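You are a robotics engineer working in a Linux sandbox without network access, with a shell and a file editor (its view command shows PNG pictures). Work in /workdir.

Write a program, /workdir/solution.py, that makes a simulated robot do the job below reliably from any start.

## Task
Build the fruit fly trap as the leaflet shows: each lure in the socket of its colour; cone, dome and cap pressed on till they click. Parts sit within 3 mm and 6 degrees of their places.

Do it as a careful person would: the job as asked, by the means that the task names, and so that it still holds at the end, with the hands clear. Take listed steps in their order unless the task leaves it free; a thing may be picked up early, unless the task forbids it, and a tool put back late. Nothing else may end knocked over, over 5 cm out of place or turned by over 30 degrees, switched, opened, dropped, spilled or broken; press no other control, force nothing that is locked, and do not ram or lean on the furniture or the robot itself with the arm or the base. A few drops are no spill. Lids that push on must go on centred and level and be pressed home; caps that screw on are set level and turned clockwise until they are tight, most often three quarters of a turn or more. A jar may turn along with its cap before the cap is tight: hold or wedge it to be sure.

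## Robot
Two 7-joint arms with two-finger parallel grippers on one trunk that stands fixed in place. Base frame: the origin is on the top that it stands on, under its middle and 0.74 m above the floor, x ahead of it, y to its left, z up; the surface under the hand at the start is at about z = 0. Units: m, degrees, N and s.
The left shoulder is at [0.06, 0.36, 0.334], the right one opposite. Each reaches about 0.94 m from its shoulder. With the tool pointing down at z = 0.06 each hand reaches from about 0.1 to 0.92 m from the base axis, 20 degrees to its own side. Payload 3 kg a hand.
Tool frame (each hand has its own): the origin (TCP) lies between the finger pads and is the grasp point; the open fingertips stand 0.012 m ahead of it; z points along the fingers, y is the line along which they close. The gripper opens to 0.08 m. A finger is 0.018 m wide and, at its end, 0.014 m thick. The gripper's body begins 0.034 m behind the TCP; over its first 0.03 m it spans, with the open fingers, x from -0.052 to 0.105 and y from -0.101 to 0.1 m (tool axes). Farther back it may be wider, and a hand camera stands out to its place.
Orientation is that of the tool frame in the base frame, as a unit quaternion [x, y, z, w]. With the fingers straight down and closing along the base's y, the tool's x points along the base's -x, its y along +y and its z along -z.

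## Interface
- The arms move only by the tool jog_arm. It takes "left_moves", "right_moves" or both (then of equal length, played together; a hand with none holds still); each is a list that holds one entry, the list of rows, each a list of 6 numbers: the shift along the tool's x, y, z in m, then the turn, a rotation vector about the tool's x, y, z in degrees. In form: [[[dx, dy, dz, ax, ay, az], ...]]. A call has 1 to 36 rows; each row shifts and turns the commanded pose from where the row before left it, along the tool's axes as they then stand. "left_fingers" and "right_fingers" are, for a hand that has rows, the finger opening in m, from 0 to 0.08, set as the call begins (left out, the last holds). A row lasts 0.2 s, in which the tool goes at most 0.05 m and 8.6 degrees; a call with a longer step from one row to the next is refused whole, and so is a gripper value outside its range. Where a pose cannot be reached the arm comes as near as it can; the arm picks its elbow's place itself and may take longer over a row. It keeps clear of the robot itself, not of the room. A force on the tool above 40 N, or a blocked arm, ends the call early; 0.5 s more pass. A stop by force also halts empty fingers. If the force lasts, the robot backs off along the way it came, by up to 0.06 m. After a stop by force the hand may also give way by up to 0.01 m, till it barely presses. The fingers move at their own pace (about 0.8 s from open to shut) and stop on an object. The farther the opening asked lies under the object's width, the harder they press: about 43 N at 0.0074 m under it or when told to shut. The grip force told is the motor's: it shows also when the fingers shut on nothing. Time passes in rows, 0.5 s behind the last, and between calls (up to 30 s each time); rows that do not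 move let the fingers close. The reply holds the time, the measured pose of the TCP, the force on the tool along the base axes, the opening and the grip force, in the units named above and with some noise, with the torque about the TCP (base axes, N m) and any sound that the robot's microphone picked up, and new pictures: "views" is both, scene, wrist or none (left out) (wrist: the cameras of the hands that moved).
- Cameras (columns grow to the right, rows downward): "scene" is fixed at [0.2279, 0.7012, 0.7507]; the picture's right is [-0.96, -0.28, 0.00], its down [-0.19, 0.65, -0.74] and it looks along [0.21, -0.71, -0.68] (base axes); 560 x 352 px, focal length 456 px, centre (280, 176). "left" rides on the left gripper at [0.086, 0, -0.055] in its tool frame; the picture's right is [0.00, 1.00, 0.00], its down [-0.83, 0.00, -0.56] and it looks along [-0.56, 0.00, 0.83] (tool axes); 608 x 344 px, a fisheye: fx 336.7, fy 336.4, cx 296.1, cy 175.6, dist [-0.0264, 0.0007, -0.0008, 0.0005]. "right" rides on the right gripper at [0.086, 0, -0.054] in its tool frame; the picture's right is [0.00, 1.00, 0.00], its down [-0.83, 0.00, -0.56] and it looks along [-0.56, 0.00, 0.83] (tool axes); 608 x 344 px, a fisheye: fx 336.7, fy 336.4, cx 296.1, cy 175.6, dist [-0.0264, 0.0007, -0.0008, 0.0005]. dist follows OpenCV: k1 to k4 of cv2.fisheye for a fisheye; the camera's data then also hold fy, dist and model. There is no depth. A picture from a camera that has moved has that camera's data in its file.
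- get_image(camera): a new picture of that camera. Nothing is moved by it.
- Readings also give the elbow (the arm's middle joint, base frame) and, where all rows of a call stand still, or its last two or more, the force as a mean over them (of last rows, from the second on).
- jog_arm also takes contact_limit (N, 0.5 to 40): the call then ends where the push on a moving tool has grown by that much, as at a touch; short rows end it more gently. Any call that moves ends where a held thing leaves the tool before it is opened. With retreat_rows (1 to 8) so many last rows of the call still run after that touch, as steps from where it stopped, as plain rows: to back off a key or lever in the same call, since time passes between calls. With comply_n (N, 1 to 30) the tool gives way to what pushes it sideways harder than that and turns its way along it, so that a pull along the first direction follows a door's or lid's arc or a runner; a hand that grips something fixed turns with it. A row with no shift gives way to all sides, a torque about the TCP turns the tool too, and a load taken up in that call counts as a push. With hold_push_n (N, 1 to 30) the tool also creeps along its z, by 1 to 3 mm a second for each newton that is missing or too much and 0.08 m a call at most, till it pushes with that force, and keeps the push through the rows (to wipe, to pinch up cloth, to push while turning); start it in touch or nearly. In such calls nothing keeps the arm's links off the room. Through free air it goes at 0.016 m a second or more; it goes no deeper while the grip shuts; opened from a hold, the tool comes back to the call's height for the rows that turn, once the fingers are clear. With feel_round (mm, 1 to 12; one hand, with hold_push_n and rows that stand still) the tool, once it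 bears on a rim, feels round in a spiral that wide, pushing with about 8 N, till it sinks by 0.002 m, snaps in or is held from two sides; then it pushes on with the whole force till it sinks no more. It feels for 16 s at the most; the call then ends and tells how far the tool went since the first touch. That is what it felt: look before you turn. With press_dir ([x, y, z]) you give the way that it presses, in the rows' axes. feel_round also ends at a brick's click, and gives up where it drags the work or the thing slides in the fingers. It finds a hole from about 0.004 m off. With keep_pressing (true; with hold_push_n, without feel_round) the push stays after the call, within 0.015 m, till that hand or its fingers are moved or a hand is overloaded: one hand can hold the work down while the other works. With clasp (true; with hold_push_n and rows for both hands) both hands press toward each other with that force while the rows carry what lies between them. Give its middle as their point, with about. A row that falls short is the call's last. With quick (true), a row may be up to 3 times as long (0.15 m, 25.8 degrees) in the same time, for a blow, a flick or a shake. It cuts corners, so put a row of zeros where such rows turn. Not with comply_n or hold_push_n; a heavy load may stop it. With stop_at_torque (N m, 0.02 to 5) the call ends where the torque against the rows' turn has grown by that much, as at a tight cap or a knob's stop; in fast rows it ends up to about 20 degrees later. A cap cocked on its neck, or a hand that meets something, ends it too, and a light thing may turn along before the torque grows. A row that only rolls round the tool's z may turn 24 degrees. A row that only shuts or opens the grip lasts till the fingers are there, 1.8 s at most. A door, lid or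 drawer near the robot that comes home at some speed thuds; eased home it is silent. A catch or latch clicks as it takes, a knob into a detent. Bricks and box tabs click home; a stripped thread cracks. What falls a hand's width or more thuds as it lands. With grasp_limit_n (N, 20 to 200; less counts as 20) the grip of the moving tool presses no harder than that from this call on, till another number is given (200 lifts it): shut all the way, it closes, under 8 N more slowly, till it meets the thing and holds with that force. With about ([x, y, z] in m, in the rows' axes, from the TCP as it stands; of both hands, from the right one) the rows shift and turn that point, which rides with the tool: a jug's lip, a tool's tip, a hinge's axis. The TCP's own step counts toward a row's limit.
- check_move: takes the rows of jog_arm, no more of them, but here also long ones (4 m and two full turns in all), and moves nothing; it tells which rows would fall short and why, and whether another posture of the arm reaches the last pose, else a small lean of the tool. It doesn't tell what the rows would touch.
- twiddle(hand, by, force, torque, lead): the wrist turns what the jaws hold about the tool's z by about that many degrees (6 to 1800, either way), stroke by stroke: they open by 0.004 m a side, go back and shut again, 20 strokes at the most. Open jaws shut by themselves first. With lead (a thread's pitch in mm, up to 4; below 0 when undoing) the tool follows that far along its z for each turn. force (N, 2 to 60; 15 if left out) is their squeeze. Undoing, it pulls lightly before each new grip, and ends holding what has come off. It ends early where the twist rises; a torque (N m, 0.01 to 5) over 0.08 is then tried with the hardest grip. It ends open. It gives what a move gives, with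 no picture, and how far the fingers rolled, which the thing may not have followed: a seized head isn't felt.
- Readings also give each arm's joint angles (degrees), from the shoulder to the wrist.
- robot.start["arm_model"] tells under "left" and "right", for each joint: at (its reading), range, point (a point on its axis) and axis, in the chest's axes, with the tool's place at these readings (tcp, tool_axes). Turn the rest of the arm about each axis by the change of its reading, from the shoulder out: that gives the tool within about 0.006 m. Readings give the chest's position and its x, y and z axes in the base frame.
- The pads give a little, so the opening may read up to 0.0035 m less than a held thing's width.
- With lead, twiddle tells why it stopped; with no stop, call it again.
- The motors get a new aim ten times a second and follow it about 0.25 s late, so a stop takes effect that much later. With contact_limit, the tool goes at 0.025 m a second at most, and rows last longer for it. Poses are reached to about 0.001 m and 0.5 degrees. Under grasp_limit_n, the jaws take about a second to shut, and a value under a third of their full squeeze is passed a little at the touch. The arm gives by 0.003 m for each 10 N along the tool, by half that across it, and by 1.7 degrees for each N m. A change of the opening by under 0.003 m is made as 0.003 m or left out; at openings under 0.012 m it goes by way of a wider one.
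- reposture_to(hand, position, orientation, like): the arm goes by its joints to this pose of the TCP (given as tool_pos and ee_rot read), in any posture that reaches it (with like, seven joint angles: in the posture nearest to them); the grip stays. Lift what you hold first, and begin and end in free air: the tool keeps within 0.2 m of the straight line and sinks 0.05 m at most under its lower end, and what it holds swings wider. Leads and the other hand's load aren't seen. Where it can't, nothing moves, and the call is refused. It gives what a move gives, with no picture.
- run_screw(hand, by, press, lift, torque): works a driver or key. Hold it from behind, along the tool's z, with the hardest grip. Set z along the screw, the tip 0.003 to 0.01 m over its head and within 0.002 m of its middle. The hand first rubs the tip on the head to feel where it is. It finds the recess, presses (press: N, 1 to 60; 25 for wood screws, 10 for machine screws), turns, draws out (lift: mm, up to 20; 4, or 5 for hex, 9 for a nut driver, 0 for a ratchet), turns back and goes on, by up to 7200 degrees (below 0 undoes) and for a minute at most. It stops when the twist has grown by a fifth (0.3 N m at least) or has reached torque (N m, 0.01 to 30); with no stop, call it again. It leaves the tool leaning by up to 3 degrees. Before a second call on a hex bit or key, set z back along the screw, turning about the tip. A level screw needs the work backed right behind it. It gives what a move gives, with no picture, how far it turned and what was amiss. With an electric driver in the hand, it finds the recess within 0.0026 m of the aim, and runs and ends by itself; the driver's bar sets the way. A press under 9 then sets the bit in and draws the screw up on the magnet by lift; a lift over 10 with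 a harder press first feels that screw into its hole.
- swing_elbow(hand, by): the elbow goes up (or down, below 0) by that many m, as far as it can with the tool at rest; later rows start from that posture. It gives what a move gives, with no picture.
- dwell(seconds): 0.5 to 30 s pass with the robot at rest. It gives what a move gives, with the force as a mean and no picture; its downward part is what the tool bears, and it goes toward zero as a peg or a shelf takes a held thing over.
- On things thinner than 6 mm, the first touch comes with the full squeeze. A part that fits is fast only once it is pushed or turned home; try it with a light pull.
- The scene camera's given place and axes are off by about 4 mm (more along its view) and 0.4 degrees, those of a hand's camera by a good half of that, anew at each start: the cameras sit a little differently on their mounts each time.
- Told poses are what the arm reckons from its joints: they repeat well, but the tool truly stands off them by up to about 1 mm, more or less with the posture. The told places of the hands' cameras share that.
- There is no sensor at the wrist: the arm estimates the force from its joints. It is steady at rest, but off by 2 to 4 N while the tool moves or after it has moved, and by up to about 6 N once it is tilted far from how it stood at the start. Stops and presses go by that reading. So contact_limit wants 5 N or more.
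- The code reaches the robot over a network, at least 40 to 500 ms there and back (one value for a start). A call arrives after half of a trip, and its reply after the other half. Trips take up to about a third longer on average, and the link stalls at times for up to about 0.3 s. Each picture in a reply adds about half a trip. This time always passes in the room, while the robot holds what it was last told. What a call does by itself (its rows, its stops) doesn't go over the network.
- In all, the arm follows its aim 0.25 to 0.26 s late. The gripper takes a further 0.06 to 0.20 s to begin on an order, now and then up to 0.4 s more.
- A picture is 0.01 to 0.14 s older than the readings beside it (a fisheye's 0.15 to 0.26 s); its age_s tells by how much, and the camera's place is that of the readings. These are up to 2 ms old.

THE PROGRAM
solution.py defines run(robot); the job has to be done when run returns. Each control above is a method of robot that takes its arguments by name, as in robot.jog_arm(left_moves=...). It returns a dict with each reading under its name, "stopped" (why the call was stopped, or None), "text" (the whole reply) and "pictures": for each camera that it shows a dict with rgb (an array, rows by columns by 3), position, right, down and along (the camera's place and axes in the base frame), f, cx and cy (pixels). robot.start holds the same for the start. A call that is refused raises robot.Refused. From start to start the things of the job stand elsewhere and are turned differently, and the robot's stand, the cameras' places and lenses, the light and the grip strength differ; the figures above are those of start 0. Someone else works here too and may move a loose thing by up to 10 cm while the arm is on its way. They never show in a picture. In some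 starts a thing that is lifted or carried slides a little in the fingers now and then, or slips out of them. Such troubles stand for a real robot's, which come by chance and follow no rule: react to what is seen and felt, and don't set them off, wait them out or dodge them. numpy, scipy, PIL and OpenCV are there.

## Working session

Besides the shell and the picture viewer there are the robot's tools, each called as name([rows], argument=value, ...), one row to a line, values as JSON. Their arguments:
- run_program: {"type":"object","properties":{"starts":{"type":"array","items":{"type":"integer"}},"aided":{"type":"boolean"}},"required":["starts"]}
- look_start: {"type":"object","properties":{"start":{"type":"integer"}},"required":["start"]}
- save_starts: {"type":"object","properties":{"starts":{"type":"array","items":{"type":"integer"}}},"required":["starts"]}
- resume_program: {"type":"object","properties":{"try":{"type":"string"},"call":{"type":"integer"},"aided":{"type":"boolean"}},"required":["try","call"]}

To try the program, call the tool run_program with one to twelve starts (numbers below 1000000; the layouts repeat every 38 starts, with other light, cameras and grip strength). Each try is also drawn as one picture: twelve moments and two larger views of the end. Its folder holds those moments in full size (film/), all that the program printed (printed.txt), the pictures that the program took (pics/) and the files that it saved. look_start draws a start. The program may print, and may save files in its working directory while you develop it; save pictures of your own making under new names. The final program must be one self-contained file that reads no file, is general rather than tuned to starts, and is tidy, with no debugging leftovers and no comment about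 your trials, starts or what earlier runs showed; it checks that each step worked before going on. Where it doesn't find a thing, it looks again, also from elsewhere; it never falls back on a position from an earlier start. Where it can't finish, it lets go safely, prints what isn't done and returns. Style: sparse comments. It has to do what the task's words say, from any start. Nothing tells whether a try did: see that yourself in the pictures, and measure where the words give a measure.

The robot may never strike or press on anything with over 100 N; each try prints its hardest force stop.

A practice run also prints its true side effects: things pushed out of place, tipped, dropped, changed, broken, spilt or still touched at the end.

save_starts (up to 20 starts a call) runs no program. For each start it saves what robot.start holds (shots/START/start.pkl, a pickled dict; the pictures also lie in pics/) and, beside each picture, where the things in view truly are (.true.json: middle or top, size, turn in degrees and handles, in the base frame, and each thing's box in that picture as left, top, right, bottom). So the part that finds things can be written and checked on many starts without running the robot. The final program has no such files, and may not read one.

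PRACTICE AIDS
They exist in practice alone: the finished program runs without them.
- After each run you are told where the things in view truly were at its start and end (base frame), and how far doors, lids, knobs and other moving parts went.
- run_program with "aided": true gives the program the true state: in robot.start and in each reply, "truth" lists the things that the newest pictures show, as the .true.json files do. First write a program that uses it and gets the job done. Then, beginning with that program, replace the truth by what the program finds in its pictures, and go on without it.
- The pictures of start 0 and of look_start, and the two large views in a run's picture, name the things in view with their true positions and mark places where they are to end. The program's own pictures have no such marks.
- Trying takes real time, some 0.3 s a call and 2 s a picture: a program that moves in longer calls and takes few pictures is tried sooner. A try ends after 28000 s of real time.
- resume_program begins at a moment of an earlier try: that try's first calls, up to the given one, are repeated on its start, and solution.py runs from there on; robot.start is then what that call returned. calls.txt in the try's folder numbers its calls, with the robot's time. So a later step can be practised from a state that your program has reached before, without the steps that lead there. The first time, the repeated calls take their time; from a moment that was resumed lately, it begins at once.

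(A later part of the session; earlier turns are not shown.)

```bash
cd /workdir && cat src/a_head.py src/b_*.py src/c_world.py
```

```text
"""Builds the fruit fly trap: cone, three lures, dome, wick cage, wick, cap."""
from contextlib import suppress
from dataclasses import dataclass, field, replace
from itertools import product

import cv2
import numpy as np
from scipy.linalg import block_diag
from scipy.ndimage import gaussian_filter, gaussian_filter1d
from scipy.sparse.csgraph import dijkstra
from scipy.spatial.transform import Rotation

HANDS = ("left", "right")
UP = np.array([0.0, 0.0, 1.0])
TOOL_DOWN = np.diag([-1.0, 1.0, -1.0])
CIRCLE = np.array([(np.cos(a), np.sin(a), 0) for a in np.linspace(0, 2 * np.pi, 16, endpoint=False)])


def norm(v):
    return np.sqrt((np.asarray(v) ** 2).sum(-1))


def unit(v):
    return v / np.maximum(norm(v), 1e-12)[..., None]


def dot(a, b):
    return (a * b).sum(-1)


def turn(axis, degrees):
    return Rotation.from_rotvec(np.multiply.outer(np.radians(degrees), axis)).as_matrix()


def hand_down(yaw=0.0, pitch=0.0):
    return turn(UP, yaw) @ TOOL_DOWN @ turn([0, 1, 0], pitch)


def frame_about(axis):
    """A rotation whose z is the axis and whose y is level."""
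    side = np.cross(UP, axis)
    side = unit(side) if norm(side) > 1e-6 else np.array([0.0, 1.0, 0.0])
    return np.column_stack([np.cross(side, axis), side, axis])


def angle_between(a, b):
    return np.degrees(np.arccos(np.clip(dot(a, b), -1, 1)))


# ---------------------------------------------------------------- arms

# The chain is the right arm's; the left arm is its mirror image.
UPPER_ARM, FOREARM, ELBOW_SET, WRIST_SET, TOOL_LENGTH = 0.316, 0.384, 0.0825, 0.088, 0.207
SHOULDER = np.array([0.06, -0.36, 0.334])
CHAIN = [(0, 0, 0), (0, 0, -1), (0, UPPER_ARM, 1), (ELBOW_SET, 0, 1),
         (-ELBOW_SET, FOREARM, -1), (0, 0, 1), (WRIST_SET, TOOL_LENGTH, 1)]
MIRROR = {"left": np.array([1.0, -1.0, 1.0]), "right": np.ones(3)}
READING_SIGN = np.array([1, 1, 1, -1, 1, -1, 1])
READING_ZERO = np.array([0, 0, 0, 0, 0, 180, 180])
Q_LOW = np.radians([-164, -99, -164, -174, -164, 1, -29])
Q_HIGH = np.radians([164, 99, 164, -6, 164, 213, 299])
PARKED = np.radians([-25, -30, 0, -105, 0, 80, 155])

# Spheres (x, y, z, radius) that fill each link, in the link's frame.
LINK_SPHERES = [
    [(0, -.075, 0, .058), (0, -.03, 0, .058), (0, -.025, -.065, .056), (0, 0, -.12, .058), (0, 0, -.17, .058)],
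    [(0, 0, .03, .058), (0, 0, .075, .058), (0, -.065, .025, .056), (0, -.12, 0, .058), (0, -.17, 0, .058)],
    [(0, 0, -.1, .058), (.025, .015, -.06, .055), (.08, .06, 0, .053), (.08, .02, 0, .053)],
    [(0, 0, .02, .053), (0, 0, .06, .053), (-.055, .05, .02, .055), (-.0825, .1, 0, .058)],
    [(0, 0, -.23, .058), (0, .025, -.19, .052), (0, .06, -.145, .038), (0, .08, -.105, .034),
     (0, .087, -.06, .04), (0, .08, 0, .05), (0, .04, 0, .05)],
    [(0, 0, -.005, .05), (.045, 0, 0, .05), (.088, .035, 0, .05), (.088, -.015, 0, .046)],
    [(0, 0, -.135, .048), (-.02, -.066, -.128, .025), (.02, -.066, -.128, .025), (0, 0, -.1, .038)],
]
LINK_OF = np.concatenate([[i] * len(spheres) for i, spheres in enumerate(LINK_SPHERES)])
LINK_BALLS = np.concatenate(LINK_SPHERES)
HAND_BODY = np.array(
    [(x, y, -.043, .009) for x in (-.012, .012) for y in np.linspace(-.093, .093, 17)]
    + [(0, y, z, .023) for z in (-.062, -.092) for y in np.linspace(-.082, .082, 7)]
    + [(-.042, y, z, .013) for y in (-.02, 0, .02) for z in (-.054, -.07)]
    + [(.092, y, -.065, .02) for y in (-.009, .009)] + [(.065, 0, -.078, .012), (.043, 0, -.087, .012)])


def finger_spheres(opening):
    half = ([(x, y, z, .005) for x in (-.004, .004) for y in (.005, .01) for z in (.007, -.001)]
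            + [(0, .014, -.012, .009), (0, .018, -.024, .01)])
    return np.array([(x, side * (y + opening / 2), z, r) for side in (-1, 1) for x, y, z, r in half])


def carried(spheres, p, R):
    """Centres (n, m, 3) of spheres that ride on the frames p, R."""
    return p[:, None] + spheres[:, :3] @ R.transpose(0, 2, 1)


def link_frames(hand, q):
    q = np.atleast_2d(q)
    x, y, z = (np.tile(e, (len(q), 1)) for e in np.eye(3))
    p, places, axes = SHOULDER, [], []
    for i, (a, d, twist) in enumerate(CHAIN):
        if twist:
            y, z = twist * z, -twist * y
        p = p + a * x + d * z
        c, s = np.cos(q[:, i:i + 1]), np.sin(q[:, i:i + 1])
        x, y = c * x + s * y, c * y - s * x
        places.append(p)
        axes.append(np.stack([x, y, z], -1))
    return np.stack(places, 1) * MIRROR[hand], np.stack(axes, 1) * MIRROR[hand][:, None]


def tool_pose(hand, q):
    places, axes = link_frames(hand, q)
    return places[:, -1], axes[:, -1] * MIRROR[hand]


def link_centres(hand, q):
    places, axes = link_frames(hand, q)
    return places[:, LINK_OF] + (axes[:, LINK_OF] @ LINK_BALLS[:, :3, None])[..., 0]


def robot_spheres(hand, q, opening):
    """Centres and radii of one whole arm."""
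    tool = np.vstack([HAND_BODY, finger_spheres(opening)])
    centres = np.vstack([link_centres(hand, q)[0], carried(tool, *tool_pose(hand, q))[0]])
    return centres, np.r_[LINK_BALLS[:, 3], tool[:, 3]]


def inverse_kinematics(hand, p, R, q7):
    """Postures (n, 4 k, 7) for n poses and k angles of the last joint; NaN where there is none."""
    m = MIRROR[hand]
    p, R = (p * m)[:, None], (R * m * m[:, None])[:, None]
    q7 = np.broadcast_to(q7, (len(p), np.shape(q7)[-1]))
    x6 = R[..., 0] * np.cos(q7)[..., None] - R[..., 1] * np.sin(q7)[..., None]
    y6 = -R[..., 2]
    span = p + TOOL_LENGTH * y6 - WRIST_SET * x6 - SHOULDER
    upper, fore = np.hypot(UPPER_ARM, ELBOW_SET), np.hypot(FOREARM, ELBOW_SET)
    found = []
    with np.errstate(invalid="ignore"):
        q4 = (np.arccos((upper ** 2 + fore ** 2 - dot(span, span)) / (2 * upper * fore))
              + np.arctan2(UPPER_ARM, ELBOW_SET) + np.arctan2(FOREARM, ELBOW_SET) - 2 * np.pi)
        c4, s4 = np.cos(q4)[..., None], np.sin(q4)[..., None]
        along = FOREARM - ELBOW_SET * s4 + UPPER_ARM * c4
        across = ELBOW_SET * (c4 - 1) + UPPER_ARM * s4
        a, b = dot(span, x6), dot(span, y6)
        for wrist in (1, -1):
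            q6 = (np.arctan2(a, b) + wrist * np.arccos(along[..., 0] / np.hypot(a, b)) + 1) % (2 * np.pi) - 1
            c6, s6 = np.cos(q6)[..., None], np.sin(q6)[..., None]
            z5, x5 = x6 * s6 + y6 * c6, x6 * c6 - y6 * s6
            x4 = unit((span - along * z5) * np.sign(across))
            q5 = np.arctan2(-dot(x5, np.cross(x4, z5)), dot(x5, x4))
            x3, z3 = x4 * c4 - z5 * s4, x4 * s4 + z5 * c4
            for shoulder in (1, -1):
                q1 = np.arctan2(shoulder * z3[..., 1], shoulder * z3[..., 0])
                q2 = shoulder * np.arccos(z3[..., 2])
                z2 = np.stack([-np.sin(q1), np.cos(q1), 0 * q1], -1)
                q3 = np.arctan2(dot(x3, z2), dot(x3, np.cross(z2, z3)))
                found.append(np.stack([q1, q2, q3, q4, q5, q6, q7], -1))
    return np.concatenate(found, 1)


def posture_cost(q):
    """Low for an upright arm that is far from its joint limits; infinite outside them."""
    room = np.degrees(np.minimum(q - Q_LOW, Q_HIGH - q))
    tight = np.maximum(0, 1 - room / [25, 20, 25, 12, 25, 20, 25]) ** 2
    stretched = np.maximum(0, np.degrees(q[..., 3]) + 45) / 15
    twisted = 0.25 * q[..., 2] ** 2 + 0.3 * q[..., 4] ** 2 + 0.1 * q[..., 0] ** 2
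    cost = 4 * tight.sum(-1) + stretched ** 2 + twisted + np.maximum(0, np.abs(q[..., 1]) - 1.2) * 2
    return np.where((room > 2.5).all(-1), cost, np.inf)


# ---------------------------------------------------------------- parts and obstacles

BOWL, CONE, DOME, CAGE, WICK, CAP = "bowl", "cone", "dome", "cage", "wick", "cap"
TRAP = "trap"  # the bowl with the dome on
RIM = "rim"  # what shows of the bowl through the held dome
RED, WHITE, BLUE = "red lure", "white lure", "blue lure"
LURES = (RED, WHITE, BLUE)
SOCKET_ANGLE = {RED: 90, WHITE: 210, BLUE: 330}
SOCKET_CIRCLE, BOWL_FLOOR = 0.040, 0.004

COLOUR = {BOWL: "yellow", CONE: "black", DOME: "pale", CAGE: "green", WICK: "pink", CAP: "green",
          RED: "red", WHITE: "pale", BLUE: "blue", TRAP: "other"}

# Each part's outline (radius, height), from the rim of its underside to the rim of its top.
OUTLINE = {name: np.array(outline) / 1000 for name, outline in {
    BOWL: [(61.8, 0), (68, 39.2), (67.7, 40.2), (62, 40.5), (62, 48)],
    CONE: [(18.7, 0), (18.9, 9.4), (8.9, 30)],
    DOME: [(65.1, 0), (64.9, 48), (59, 59), (54.4, 67), (38, 78.5), (23.5, 85), (23.5, 100), (19.5, 100.3), (19.5, 108)],
    CAGE: [(13.6, 0), (14, 41.4), (19.2, 41.7), (19.2, 52.5), (17.9, 54)],
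    WICK: [(8.7, 0), (10.1, 2.5), (10.1, 57.5), (8.9, 60)],
    CAP: [(24.3, 0), (24.4, 34.1), (22.2, 36.7)],
    **{lure: [(6.9, 0), (7.9, 1.5), (7.9, 50.5), (8.7, 50.7), (8.7, 62.5), (7.7, 64)] for lure in LURES},
}.items()}
OUTLINE[RIM] = OUTLINE[BOWL]
OUTLINE[TRAP] = np.vstack([OUTLINE[BOWL][:3], OUTLINE[DOME] + [0, .0404]])

# The leans of its axis, in degrees, at which a part can rest on the table.
LEANS = {BOWL: [0], TRAP: [0], CONE: [0, 120, 180], DOME: [0, 91, 132, 180], CAGE: [0, 84, 180], WICK: [0, 90],
         CAP: [0, 90, 131, 142], **{lure: [0, 89] for lure in LURES}}

# Each part as stacked rings (inner radius, outer radius, bottom, top).
BULK = {
    BOWL: [(.06, .068, 0, .048), (0, .06, 0, BOWL_FLOOR), (0, .014, 0, .045)],
    CONE: [(0, .019, 0, .014), (0, .017, 0, .022), (0, .013, 0, .030)],
    DOME: [(0, .067, 0, .058), (0, .061, 0, .068), (0, .055, 0, .075), (0, .045, 0, .081),
           (0, .033, 0, .086), (0, .0245, 0, .108)],
    CAGE: [(0, .019, .040, .054), (0, .015, 0, .054)],
    WICK: [(0, .010, 0, .060)],
    CAP: [(0, .0245, 0, .037), (0, .013, 0, .057)],
    **{lure: [(0, .0085, 0, .064)] for lure in LURES},
}
BULK[TRAP] = [(0, .068, 0, .041)] + [(0, radius, .04, top + .04) for _, radius, _, top in BULK[DOME]]
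SOCKET_BULK = [(0, .0115, 0, .025)]

# How high each part's foot is in the finished trap, where it can first touch, and where it clears the rest.
SEAT, MOUTH, OVER = ({name: heights[i] for name, heights in {
    CONE: (.034, .045, .08), DOME: (.04, .048, .095), CAGE: (.106, .148, .178), WICK: (.11, .16, .19),
    CAP: (.14, .17, .2), **{lure: (.004, .025, .088) for lure in LURES}}.items()} for i in range(3))


@dataclass
class Pose:
    """Where a round part is: the middle of its underside, its axis and, for the bowl, its turn."""
    foot: np.ndarray
    axis: np.ndarray = field(default_factory=UP.copy)
    yaw: float = 0.0
    propped: bool = False  # it rests on something other than the table

    def at(self, height):
        return self.foot + height * self.axis

    def into_base(self, p, R):
        return replace(self, foot=p + R @ self.foot, axis=R @ self.axis)

    def into_tool(self, p, R):
        return replace(self, foot=R.T @ (self.foot - p), axis=R.T @ self.axis)


def resting(name, spot, lean=0.0, heading=0.0):
    """The part at rest on the table with its middle over the spot."""
    axis = turn(UP, heading) @ turn([0, 1, 0], lean) @ UP
    radius, height = np.vstack([OUTLINE[name], [(.003, BULK[name][-1][3])] * (name == CAP) or OUTLINE[name]]).T
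    foot = np.array([*spot[:2], 0]) - axis * OUTLINE[name][-1, 1] / 2
    foot[2] = (radius * np.hypot(*axis[:2]) - height * axis[2]).max()
    return Pose(foot, axis)


def middle(name, pose):
    return pose.at(OUTLINE[name][-1, 1] / 2)


def flipped(name, pose):
    return replace(pose, foot=pose.at(OUTLINE[name][-1, 1]), axis=-pose.axis)


def lean_of(pose):
    return angle_between(pose.axis, UP)


def socket(bowl, lure):
    return bowl.foot + turn(UP, bowl.yaw + SOCKET_ANGLE[lure]) @ [SOCKET_CIRCLE, 0, 0]


def raised(pose, height):
    return replace(pose, foot=pose.foot + height * UP)


def seat_of(name, bowl):
    return Pose((socket(bowl, name) if name in LURES else bowl.foot) + SEAT[name] * UP)


def skin(name, pose):
    """Points all over the part's side."""
    heights = np.linspace(0, OUTLINE[name][-1, 1], 25)[:, None, None]
    radii = np.interp(heights, *OUTLINE[name].T[::-1])
    return (pose.at(heights) + radii * (CIRCLE @ frame_about(pose.axis).T)).reshape(-1, 3)


def load_spheres(name, pose):
    """Spheres that wrap a held part."""
    if name == DOME:
        ring = np.linspace(0, 2 * np.pi, 16, endpoint=False)
        balls = [(.052 * np.cos(a), .052 * np.sin(a), z, .017) for a in ring for z in (.014, .045)]
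        balls.append((0, 0, .045, .045))
    else:
        radius, height = np.max(BULK[name], 0)[[1, 3]]
        balls = [(0, 0, z, radius * 1.1) for z in np.linspace(.7 * radius, height - radius, 6)]
    balls = np.array(balls)
    return np.column_stack([pose.foot + balls[:, :3] @ frame_about(pose.axis).T, balls[:, 3]])


def box(centre, half, R=np.eye(3)):
    return np.array(centre, float), np.array(half, float), R


# The robot's own feet and the camera post between them.
POST = Pose(np.array([-.01, 0, .1]), unit(np.array([-.155, 0, .71])))
FIXED_RINGS = [(Pose(np.zeros(3)), [(0, .052, 0, .09)]), (POST, [(0, .022, 0, .95)])] + [
    (Pose(SHOULDER * MIRROR[hand] * [1, 1, 0]), [(0, .091, 0, .17)]) for hand in HANDS]
FIXED_BOXES = [box([-.018, 0, .098], [.095, .032, .02]), box([-.12, 0, .9], [.07, .1, .07])] + [
    box(np.array(centre) * MIRROR[hand], half) for hand in HANDS
    for centre, half in (([-.005, -.36, .012], [.095, .095, .014]), ([-.01, -.36, .04], [.075, .07, .045]))]
ROOM_FRONT, ROOM_SIDE, ROOM_LOW = 0.86, 0.88, 0.42
OVER_TABLE = np.array([0, 0, .04, .04, .03, .018, .008])  # how far each link keeps from the table


def ring_distance(X, pose, rings):
    d = X - pose.foot
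    z = d @ pose.axis
    r = np.sqrt(np.maximum(dot(d, d) - z * z, 0))
    return np.min([np.hypot(np.maximum(np.maximum(r - outer, inner - r), 0),
                            np.maximum(np.maximum(z - top, bottom - z), 0)) for inner, outer, bottom, top in rings], 0)


class Obstacles:
    """Distances to all that one arm has to keep clear of."""

    def __init__(self, parts, boxes, other_arm, shunned=()):
        self.rings = [(pose, BULK[name], 0.0) for name, pose in parts.items()] + [(*r, .008) for r in FIXED_RINGS]
        self.rings += [(Pose(socket(parts[BOWL], lure)), SOCKET_BULK, 0.0) for lure in LURES if BOWL in parts]
        self.boxes = [(*b, 0.0) for b in boxes] + [(*b, .008) for b in FIXED_BOXES]
        self.other_arm = other_arm
        self.shunned = shunned  # tool poses that have not worked

    def distance(self, X, radii):
        """Least gap of each row of spheres (n, m, 3), the table left out."""
        gap = np.minimum(ROOM_FRONT - X[..., 0], np.maximum(ROOM_SIDE - np.abs(X[..., 1]), X[..., 2] - ROOM_LOW))
        low, high = X.min((0, 1)) - .13, X.max((0, 1)) + .13
        for pose, rings, pad in self.rings:
            _, outer, _, top = np.max(rings, 0)
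            ends = np.array([pose.foot, pose.at(top)])
            if (ends.min(0) - outer < high).all() and (ends.max(0) + outer > low).all():
                gap = np.minimum(gap, ring_distance(X, pose, rings) - pad)
        for centre, half, R, pad in self.boxes:
            reach = np.abs(R) @ half
            if (centre - reach < high).all() and (centre + reach > low).all():
                gap = np.minimum(gap, norm(np.maximum(np.abs((X - centre) @ R) - half, 0)) - pad)
        centres, sizes = self.other_arm
        near = ((centres + sizes[:, None] > low) & (centres - sizes[:, None] < high)).all(1)
        if near.any():
            gap = np.minimum(gap, (pair_distances(X, centres[near]) - sizes[near]).min(-1) - .015)
        return (gap - radii).min(-1)

    def hand_gap(self, p, R, opening, load=None):
        """Clearance of the hand, and of what it holds, at the poses p, R."""
        fingers = finger_spheres(opening)
        spheres = np.vstack([HAND_BODY, fingers] + ([] if load is None else [load]))
        X = carried(spheres, p, R)
        height = X[..., 2] - spheres[:, 3]
        height[:, :len(HAND_BODY)] -= .004
        height[:, len(HAND_BODY):] += .012  # fingertips and load work right down to the table
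        return np.minimum(self.distance(X, spheres[:, 3]), height.min(1))

    def arm_gap(self, hand, q, load=None):
        """Clearance of the links from the room and of the arm from itself."""
        X, radii = link_centres(hand, q), LINK_BALLS[:, 3]
        moving, root, far = LINK_OF >= 2, LINK_OF <= 1, LINK_OF >= 4
        gap = self.distance(X[:, moving], radii[moving]) - .008
        gap = np.minimum(gap, (X[..., 2] - radii - OVER_TABLE[LINK_OF])[:, moving].min(1))
        tool = np.vstack([HAND_BODY[::2], finger_spheres(.06)[::5]] + ([] if load is None else [load]))
        T = carried(tool, *tool_pose(hand, q))
        pairs = [(X[:, far], radii[far], root, .004), (T, tool[:, 3], LINK_OF <= 2, .008),
                 (T, tool[:, 3], (LINK_OF == 3) | (LINK_OF == 4), 0.0)]
        for centres, sizes, others, pad in pairs:
            apart = pair_distances(centres, X[:, others]) - sizes[:, None] - radii[others]
            gap = np.minimum(gap, apart.min((1, 2)) - pad)
        return gap


def pair_distances(A, B):
    squares = dot(A, A)[..., None] + dot(B, B)[..., None, :] - 2 * A @ np.swapaxes(B, -1, -2)
    return np.sqrt(np.maximum(squares, 0))
```

```bash
cd /workdir && cat src/d_plan.py src/d_tgrasp.py src/e_view.py
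```

```text
# ---------------------------------------------------------------- planning

LAST_JOINT = np.linspace(Q_LOW[6], Q_HIGH[6], 66)


def gap_cost(gap, least, easy):
    return np.where(gap > least, 5 * np.maximum(0, (easy - gap) / (easy - least)) ** 2, np.inf)


def best_postures(hand, obstacles, p, R, near=None, pull=0.1, load=None, tries=5):
    """The best free posture for each pose, and its cost."""
    n = len(p)
    close = near is not None and pull >= 1
    q7 = near[:, 6:] + np.radians(np.linspace(-30, 30, 25)) if close else LAST_JOINT
    Q = inverse_kinematics(hand, p, R, q7)
    cost = posture_cost(Q)
    if near is not None:
        cost = cost + pull * np.nan_to_num(((Q - near[:, None]) ** 2).sum(-1))
    order = np.argsort(cost, 1)[:, (np.arange(tries) ** 1.6).astype(int)]
    Q, cost = np.take_along_axis(Q, order[..., None], 1), np.take_along_axis(cost, order, 1)
    valid = np.isfinite(cost)
    if valid.any():
        cost[valid] += gap_cost(obstacles.arm_gap(hand, Q[valid], load), .003, .03)
    best = cost.argmin(1)
    return np.nan_to_num(Q[np.arange(n), best]), cost[np.arange(n), best]


def posture_along(hand, obstacles, p, R, shifts, near=None, load=None):
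    """Postures at the poses p and, one from the other, at the poses shifted from them; the worst cost."""
    q, cost = best_postures(hand, obstacles, p, R, near, load=load)
    chain = [q]
    for shift in shifts:
        q, step = best_postures(hand, obstacles, p + shift, R, chain[-1], 2.0, load)
        cost = np.maximum(cost, step)
        chain.append(q)
    return chain, cost


def find_route(hand, obstacles, start, goal, opening, load, rng, barred=()):
    """Joint waypoints from start to goal, by a lazily checked roadmap; None if there is no way."""
    def gaps(q):
        p, R = tool_pose(hand, q)
        return np.minimum(obstacles.hand_gap(p, R, opening, load), obstacles.arm_gap(hand, q, load) + .012)

    ends = np.array([start, goal])
    end_p, end_R = tool_pose(hand, ends)
    end_gap = gaps(ends) - .004

    def free(q):
        p, R = tool_pose(hand, q)
        away = norm(p[:, None] - end_p) + .15 * norm((R[:, None] - end_R).reshape(len(q), 2, 9))
        return gaps(q) > np.minimum(.03, (end_gap + .12 * away).min(1))

    def passable(a, b):
        if any(np.abs(a - u).max() + np.abs(b - v).max() < .15 for u, v in barred):
            return False
        share = np.linspace(0, 1, 3 + int(np.abs(b - a).sum() / .06))[:, None]
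        q = a + (b - a) * share
        p = tool_pose(hand, q)[0]
        stray = norm(p - p[0] - (p[-1] - p[0]) * share).max()
        return stray < .14 and p[:, 2].min() > min(p[0, 2], p[-1, 2]) - .03 and free(q).all()

    if passable(start, goal):
        return [goal]
    nodes = [start, goal]
    for rise in (.04, .08, .14, .22):
        q, cost = best_postures(hand, obstacles, end_p + rise * UP, end_R, ends, 1.0, load)
        nodes += list(q[np.isfinite(cost)])
    seeds = np.array(nodes + [PARKED])
    for spread in (.12, .3, .5):
        a, b = seeds[rng.integers(len(seeds), size=(2, 110))]
        q = a + (b - a) * rng.random((110, 1)) + rng.normal(0, spread, (110, 7))
        q = q[np.isfinite(posture_cost(q))]
        nodes += list(q[free(q)])
        N = np.array(nodes)
        p = tool_pose(hand, N)[0]
        length = (norm((N[:, None] - N) * [1, 1, .7, .8, .5, .5, .25]) + 3 * norm(p[:, None] - p) + .25
                  + .6 * (p[:, None, 2] + p[:, 2]))
        checked = set()
        for _ in range(250):
            total, before = dijkstra(length, indices=0, return_predecessors=True)
            if not np.isfinite(total[1]):
                break
            path = [1]
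            while path[0]:
                path.insert(0, before[path[0]])
            for edge in zip(path, path[1:]):
                if edge not in checked and not passable(N[edge[0]], N[edge[1]]):
                    length[edge] = length[edge[::-1]] = np.inf
                    break
                checked.add(edge)
            else:
                return list(N[path[1:]])
    return None




# ---------------------------------------------------------------- choosing grasps

# Where on its axis a part is held: as a rule, and when it stands on its head.
HOLD = {CONE: (.0135, .004), DOME: (.099, .094), CAGE: (.048, .008), WICK: (.053, .008), CAP: (.027, .015),
        **{lure: (.055, .008) for lure in LURES}}
# Other places by which a part may be drawn out of a tight spot.
WAIST = {CONE: (.004, .011), DOME: (.099, .104), CAGE: (.048, .024, .008), WICK: (.054, .03, .006), CAP: (.027, .008),
         **{lure: (.057, .034, .02, .005) for lure in LURES}}
# The leans at which a part may be let go on the table, with what each costs.
SET_DOWN = {name: [(0, 0)] + [(lean, 30 + lean / 9) for lean in LEANS[name][1:]] for name in HOLD}
SET_DOWN[DOME] += [(12, 5), (24, 10)]  # squat parts right themselves
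SET_DOWN[CAP] += [(12, 5), (24, 10), (36, 14)]
SET_DOWN[CONE] += [(12, 5), (24, 10), (36, 14), (44, 18)]
FREE_AREA = (.24, .61, -.38, .39)
SPINS = np.arange(0, 360, 15.0)
PITCHES = np.arange(-168, 181, 12.0)
HOVER, LIFT, STEEPEST = 0.07, 0.06, 74
PICK_MARGIN, RELEASE_MARGIN, TIGHT_MARGIN = 0.022, 0.012, 0.005  # how much wider than the part the fingers open
EASY, RELAY = 7.0, 7.0


@dataclass
class Grip:
    held: Pose  # in the tool's frame
    width: float
    doubt: float = 0.0  # what a makeshift grip costs; the part may swing in it as the fingers shut

    def tool_at(self, pose, spin):
        R = frame_about(pose.axis) @ turn(UP, spin) @ frame_about(self.held.axis).T
        return pose.foot - R @ self.held.foot, R

    def tool_near(self, pose, R):
        """The tool pose that puts the part at the pose with the least turn from R."""
        axis = R @ self.held.axis
        R = turn(unit(np.cross(axis, pose.axis)), angle_between(axis, pose.axis)) @ R
        return pose.foot - R @ self.held.foot, R


@dataclass
class Reach:
    """A way for a hand to take a part from a pose, or to leave it there."""
    cost: float = np.inf
    hand: str = None
    grip: Grip = None
    opening: float = None
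    pose: Pose = None
    R: np.ndarray = None
    behind: np.ndarray = None  # the posture drawn back along the fingers
    above: np.ndarray = None  # the posture straight above


def cheapest(ways):
    return min(ways, key=lambda way: way.cost, default=Reach())


def tip_depth(tilt):
    return .012 * np.cos(np.radians(tilt)) + .009 * np.abs(np.sin(np.radians(tilt)))


def clears_hand(name, held):
    return (ring_distance(HAND_BODY[:, :3], held, BULK[name]) - HAND_BODY[:, 3]).min() > .002


def grips(name, pose, pitches):
    """Grips across the part, with the fingers at these angles to its axis."""
    lean, found = lean_of(pose), []
    place = HOLD[name][int(lean > 135)]
    width = 2 * np.interp(place + np.linspace(-.009, .006, 6), *OUTLINE[name].T[::-1]).max()
    for pitch in pitches:
        tilt = abs(lean - abs(pitch))
        height = place + tip_depth(min(abs(pitch), STEEPEST)) - .012
        axis = hand_down(0, pitch).T @ UP
        aside = max(0, tip_depth(tilt) + .0012 - pose.at(height)[2]) if 45 < lean < 135 else 0
        held = Pose(aside * unit(UP - axis * axis[2]) - height * axis, axis)
        if tilt < STEEPEST and clears_hand(name, held):
            found.append(Grip(held, width))
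    return found


def end_grips(name):
    length = BULK[name][-1][3]
    return [Grip(Pose(np.array([aside, -length / 2, ahead]), np.array([0, 1.0, 0])), length, 1 + 500 * abs(aside))
            for ahead in (0, .006, .0095) for aside in (0, -.006, .006) if name != DOME]


def spare_grips(name, skews):
    """Grips that serve to shift a part: anywhere along it, askew or with the very fingertips."""
    found = []
    for skew, pitch, place, ahead in product(skews, np.arange(-162, 181, 18), WAIST[name], (0, .0065, .0105)):
        axis = turn(UP, skew) @ hand_down(0, pitch).T @ UP
        held = Pose(ahead * UP - place * axis, axis)
        x, y, z = skin(name, held).T
        between = y[(np.abs(x) < .01) & (z < .013)]
        if len(between) and z.min() < .005 and np.ptp(between) < .07 and clears_hand(name, held):
            held.foot[1] -= (between.min() + between.max()) / 2
            found.append(Grip(held, round(np.ptp(between), 3), 1 + abs(skew) / 10 + 200 * ahead))
    return found


def swung(pose, p, R):
    """The part once the fingers at p, R have shut on it and turned it into line."""
    skew = 90 - angle_between(pose.axis, R[:, 1])
    spin = turn(unit(np.cross(R[:, 1], pose.axis)), skew * (abs(skew) < 70))
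    return replace(pose, foot=p + spin @ (pose.foot - p), axis=spin @ pose.axis)


def reaches(hand, obstacles, choices, poses, rise, margin, tilt_scale=45, near=None):
    """For each grip, the best way to have the part at one of the poses."""
    options = [(i, pose, p, R) for i, grip in enumerate(choices) for pose in poses
               for p, R in zip(*grip.tool_at(pose, SPINS if len(poses) == 1 else np.array([0, 180])))
               if angle_between(R[:, 2], -UP) < STEEPEST + 1]
    best = [Reach()] * len(choices)
    if not options:
        return best
    index, _, p, R = (np.array(column) for column in zip(*options))
    opening = np.minimum(.08, [choices[i].width + margin for i in index])
    lowest = p[:, 2] - np.abs(R[:, 2]) @ [.009, .01, .012] - np.abs(R[:, 2, 1]) * opening / 2
    cost = np.where(lowest > (0 if len(poses) == 1 else -.005), (angle_between(R[..., 2], -UP) / tilt_scale) ** 2, np.inf)
    failures = sum((norm(p - bad_p) < .03) & (norm((R - bad_R).reshape(-1, 9)) < .6) for bad_p, bad_R in obstacles.shunned)
    cost += np.where(failures > 1, np.inf, 8 * failures)
    for width in set(opening):
        rows = np.flatnonzero((opening == width) & np.isfinite(cost))
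        if len(rows):
            back = -R[rows, :, 2]
            gaps = [obstacles.hand_gap(p[rows] + shift, R[rows], width)
                    for shift in (0, .02 * back, .045 * back, HOVER * back, .03 * UP, rise * UP)]
            cost[rows] += gap_cost(np.min(gaps, 0), .002 if margin > TIGHT_MARGIN else -.002, .014)
    rows = np.flatnonzero(np.isfinite(cost))
    if len(rows):
        near = None if near is None else np.tile(near, (len(rows), 1))
        chain, strain = posture_along(hand, obstacles, p[rows], R[rows], [-HOVER * R[rows, :, 2], rise * UP], near)
        for row, total, behind, above in zip(rows, cost[rows] + strain, *chain[1:]):
            i, pose = options[row][:2]
            if total < best[i].cost:
                best[i] = Reach(total, hand, choices[i], opening[row], pose, R[row], behind, above)
    return best


def takes(obstacles, choices, pose, margin=PICK_MARGIN):
    return [take for hand in HANDS for take in reaches(hand, obstacles[hand], choices, [pose], LIFT, margin) if take.hand]


def table_poses(name, spot, lean):
    return [resting(name, spot, lean, heading) for heading in (SPINS if lean % 180 else [0])]


def free_spots(obstacles, name, taken=()):
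    """Places on the table where the part can be left, with what each costs."""
    points = grid(FREE_AREA, .02, .02)
    room = obstacles.distance(points.reshape(-1, 1, 3), 0).reshape(points.shape[:2]) - OUTLINE[name][:, 0].max()
    merit = np.minimum(room, .14) - .1 * np.abs(points[..., 0] - .38) - .03 * np.abs(points[..., 1]) + .03
    for spot in taken:
        merit[norm((points - spot)[..., :2]) < .07] *= .1
    spots = peaks(points, merit * (room > .03), .09, 0, 9)
    return [(spot, 100 * (merit.max() - merit[(points == spot).all(-1)][0])) for spot in spots]


def plan_move(name, pose, seat, rise, obstacles):
    """How to take the part, and where on the table to leave it first if it cannot go straight to its seat."""
    def best_pair(starts, poses, *limits):
        pairs = []
        for hand in HANDS:
            own = [take for take in starts if take.hand == hand]
            pairs += zip(own, reaches(hand, obstacles[hand], [take.grip for take in own], poses, *limits))
        return min(((a.cost + b.cost, a, b) for a, b in pairs), key=lambda move: move[0], default=(np.inf, None, None))

    ends = [pose, flipped(name, pose)] if name == WICK and lean_of(pose) > 45 else [pose]
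    for pitches, enough in (([0], EASY / 2), (PITCHES, EASY)):
        starts = [take for end in ends for take in takes(obstacles, grips(name, end, pitches), end)]
        seeing = [take for take in starts if take.grip.held.axis[0] > -.45]  # tipped further, the camera misses the seat
        total, take, _ = best_pair(seeing, [seat], rise, RELEASE_MARGIN, 14)
        if total < enough:
            return total, take, None
    best = total, take, None
    for spot, _ in free_spots(obstacles[HANDS[0]], name) if starts else []:
        upright = resting(name, spot)
        onward = best_pair(takes(obstacles, grips(name, upright, [0, -12, 12]), upright), [seat], rise, RELEASE_MARGIN, 14)[0]
        onward += RELAY + 3 * norm(spot - pose.foot)
        for lean, penalty in SET_DOWN[name]:
            if onward + penalty < best[0] and (lean == 0 or lean < lean_of(pose) - 45):
                total, take, leave = best_pair(starts, table_poses(name, spot, lean), LIFT, RELEASE_MARGIN)
                best = min(best, (total + onward + penalty, take, leave), key=lambda move: move[0])
    return best


def plan_leave(name, grip, hand, obstacles, taken, near=None):
    """Where and how the hand can leave the part, away from the places taken."""
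    best, spots = Reach(), free_spots(obstacles, name, taken)
    for lean, penalty in sorted(SET_DOWN[name], key=lambda option: option[1]):
        for spot, crowding in spots:
            if penalty + crowding < best.cost:
                way, = reaches(hand, obstacles, [grip], table_poses(name, spot, lean), LIFT, PICK_MARGIN, near=near)
                best = cheapest([best, replace(way, cost=way.cost + penalty + crowding)])
    return best


def plan_shift(name, pose, obstacles):
    """Any grasp that gets the part away from where it is to a free spot."""
    for skews in ([0], [-25, 25], [-50, 50]):
        choices = spare_grips(name, skews) + end_grips(name) * (0 in skews)
        for margin in (PICK_MARGIN, RELEASE_MARGIN, TIGHT_MARGIN):
            for take in sorted(takes(obstacles, choices, pose, margin), key=lambda way: way.cost + way.grip.doubt)[:4]:
                if plan_leave(name, take.grip, take.hand, obstacles[take.hand], [pose.foot]).hand:
                    return take
    return Reach()


# ---------------------------------------------------------------- pictures

WOOD = np.array([130.0, 90.0, 60.0])
# Red and blue (as shares, less the green share) and log brightness against the table: mean, spread.
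SHADES = {
    "wood": ((.137, -.102, -.1), (.024, .022, .6)),
    "yellow": ((.16, -.31, -.2), (.05, .06, .7)),
    "black": ((.04, -.025, -1.0), (.025, .025, .4)),
    "pale": ((.046, -.038, .4), (.026, .024, .4)),
    "green": ((-.18, -.2, -.5), (.07, .06, .8)),
    "pink": ((.22, .015, 0), (.035, .03, .6)),
    "red": ((.48, -.058, -.5), (.09, .035, .6)),
    "blue": ((-.07, .18, -.45), (.04, .06, .6)),
}
MAP_STEPS = 2048
NEUTRAL = ("black", "dark", "pale", "other")
IN_SHADOW = {"black": "dark", "red": "reddish"}  # wider colours, for following a contour
CORNERS = np.array([(x, y, z) for x in (-1, 0, 1) for y in np.linspace(-1, 1, 5) for z in (-1, 0, 1)])


def shades(rgb):
    total = rgb.sum(-1) + 12
    return np.stack([(rgb[..., 0] - rgb[..., 1]) / total, (rgb[..., 2] - rgb[..., 1]) / total,
                     np.log(total / (WOOD.sum() + 12))], -1)


def balanced(rgb):
    """The picture scaled so that the table has its standard colour."""
    pixels = rgb[::4, ::4].reshape(-1, 3)
    tint = shades(pixels)[:, :2]
    centre = np.array(SHADES["wood"][0][:2])
    for reach in (.06, .04, .025, .025):
        wood = norm(tint - centre) < reach
        if wood.mean() < .02:
            return rgb
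        centre = np.median(tint[wood], 0)
    return rgb * (WOOD / np.median(pixels[wood], 0)).astype(np.float32)


def colour_maps(rgb):
    """How much each pixel is of each colour, and the channels in which the bowl's rings stand out."""
    shade = shades(rgb).astype(np.float32)
    likeness = {colour: (1 + (((shade - np.float32(mean)) / np.float32(spread)) ** 2).sum(-1) / 6) ** -4.5
                for colour, (mean, spread) in SHADES.items()}
    total = sum(likeness.values()) + 3e-4
    maps = {colour: like / total for colour, like in likeness.items()}
    dark = -1.5 - 2 * shade[..., 2]
    maps["black"] = np.maximum(maps["black"], np.clip(dark - 2, 0, 1) - maps["yellow"])
    red, green, blue = cv2.split(rgb)
    return {**maps, "other": 1 - maps["wood"], "light": shade[..., 2], "tone": np.log(rgb + 40),
            "dark": np.maximum(np.clip(dark, 0, 1) - maps["yellow"], maps["black"]),
            "hollow": -shade[..., 2], "reddish": maps["red"] + maps["pink"],
            RIM: (green - .42 * red - .58 * blue) / 6,
            BOWL: (green - blue) / 40, RED: (red - green) / 55, BLUE: (blue - red) / 45, WHITE: blue / 80}


def box_points(centre, half, R):
    return centre + (CORNERS * half) @ R.T


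def part_points(name, pose):
    """Convex clouds that together wrap a part."""
    ring = CIRCLE @ frame_about(pose.axis).T
    return [np.vstack([pose.at(bottom) + outer * ring, pose.at(top) + outer * ring])
            for _, outer, bottom, top in BULK[name]]


def finger_points(p, R, opening):
    tip = [(x, y, z) for x in (-.0095, .0095) for y in (-.0005, .016) for z in (.0125, -.007)]
    stem = [(x, y, z) for x in (-.011, .011) for y, z in ((.008, -.006), (.016, -.002), (.029, -.024), (.008, -.04),
                                                          (.029, -.04))]
    return [p + ((np.array(cloud) + [0, opening / 2, 0]) * [1, side, 1]) @ R.T
            for cloud in (tip, stem) for side in (-1, 1)]


def sample(image, uv, order):
    places = uv.reshape(-1, uv.shape[-2], 2).astype(np.float32)
    return cv2.remap(image, places, None, order, borderMode=cv2.BORDER_REPLICATE).reshape(uv.shape[:-1] + image.shape[2:])


class View:
    """One picture from a hand's camera, sorted into colours."""

    def __init__(self, picture, mount, spheres, fingers):
        axes = np.column_stack([picture[key] for key in ("right", "down", "along")])
        self.told = np.array(picture["position"]), Rotation.from_matrix(axes).as_matrix()
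        self.mount = mount
        self.remount()
        self.focal, self.centre = np.array([picture["f"], picture["fy"]]), np.array([picture["cx"], picture["cy"]])
        self.lens = np.r_[picture["dist"][::-1], 1]
        rgb = balanced(cv2.GaussianBlur(picture["rgb"].astype(np.float32), (0, 0), .7))
        self.size = np.array(rgb.shape[1::-1])
        self.maps = {key: (np.clip(image, -15, 15) * MAP_STEPS).astype(np.int16) for key, image in colour_maps(rgb).items()}
        self.depth = np.full(rgb.shape[:2], 9, np.float32)
        self.draw(fingers)
        self.depth[self.depth < 8] = 0
        centres, radii = spheres
        across = [CIRCLE @ frame_about(ray).T for ray in unit(centres - self.p)]
        self.draw([c + (r + .008) * ring for c, r, ring in zip(centres, radii, across)]
                  + [box_points(centre, half + .006, R) for centre, half, R in FIXED_BOXES])
        self.robot_depth = self.depth.copy()

    def remount(self):
        p, R = self.told
        self.p, self.R = p + R @ self.mount[:3], R @ Rotation.from_rotvec(self.mount[3:]).as_matrix()

    def project(self, X):
        c = (X - self.p) @ self.R
        side = np.maximum(np.hypot(c[..., 0], c[..., 1]), 1e-9)
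        angle = np.minimum(np.arctan2(side, c[..., 2]), 1.6)
        radius = angle * np.polyval(self.lens, angle ** 2)
        return c[..., :2] * (radius / side)[..., None] * self.focal + self.centre

    def draw(self, clouds):
        for cloud in clouds:
            if ((cloud - self.p) @ self.R[:, 2]).min() < .01:
                continue
            hull = cv2.convexHull(self.project(cloud).round().astype(np.int32))
            layer = cv2.fillConvexPoly(np.full_like(self.depth, 9), hull, float(norm(cloud.mean(0) - self.p)))
            np.minimum(self.depth, layer, out=self.depth)

    def shade(self, clouds):
        """Marks what these things, and the robot, hide."""
        self.remount()
        self.depth = self.robot_depth.copy()
        self.draw(clouds)

    def read(self, key, uv):
        return sample(self.maps[key], uv, cv2.INTER_LINEAR) / MAP_STEPS

    def find(self, X, colour):
        """Pixels of the points X, and whether the picture can tell their colour."""
        uv = self.project(X)
        distance = norm(X - self.p)
        clear = sample(self.depth, uv, cv2.INTER_NEAREST) > (8 if colour in NEUTRAL else distance - .01)
        return uv, clear & (distance < .8) & ((uv > 1) & (uv < self.size - 2)).all(-1)


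def vote(views, colour, X):
    """Mean of a map at the points X over the views that show them."""
    total, count = np.zeros(X.shape[:-1]), 0.3
    for view in views:
        uv, clear = view.find(X, colour)
        total += clear * view.read(colour, uv)
        count = count + clear
    return total / count
```

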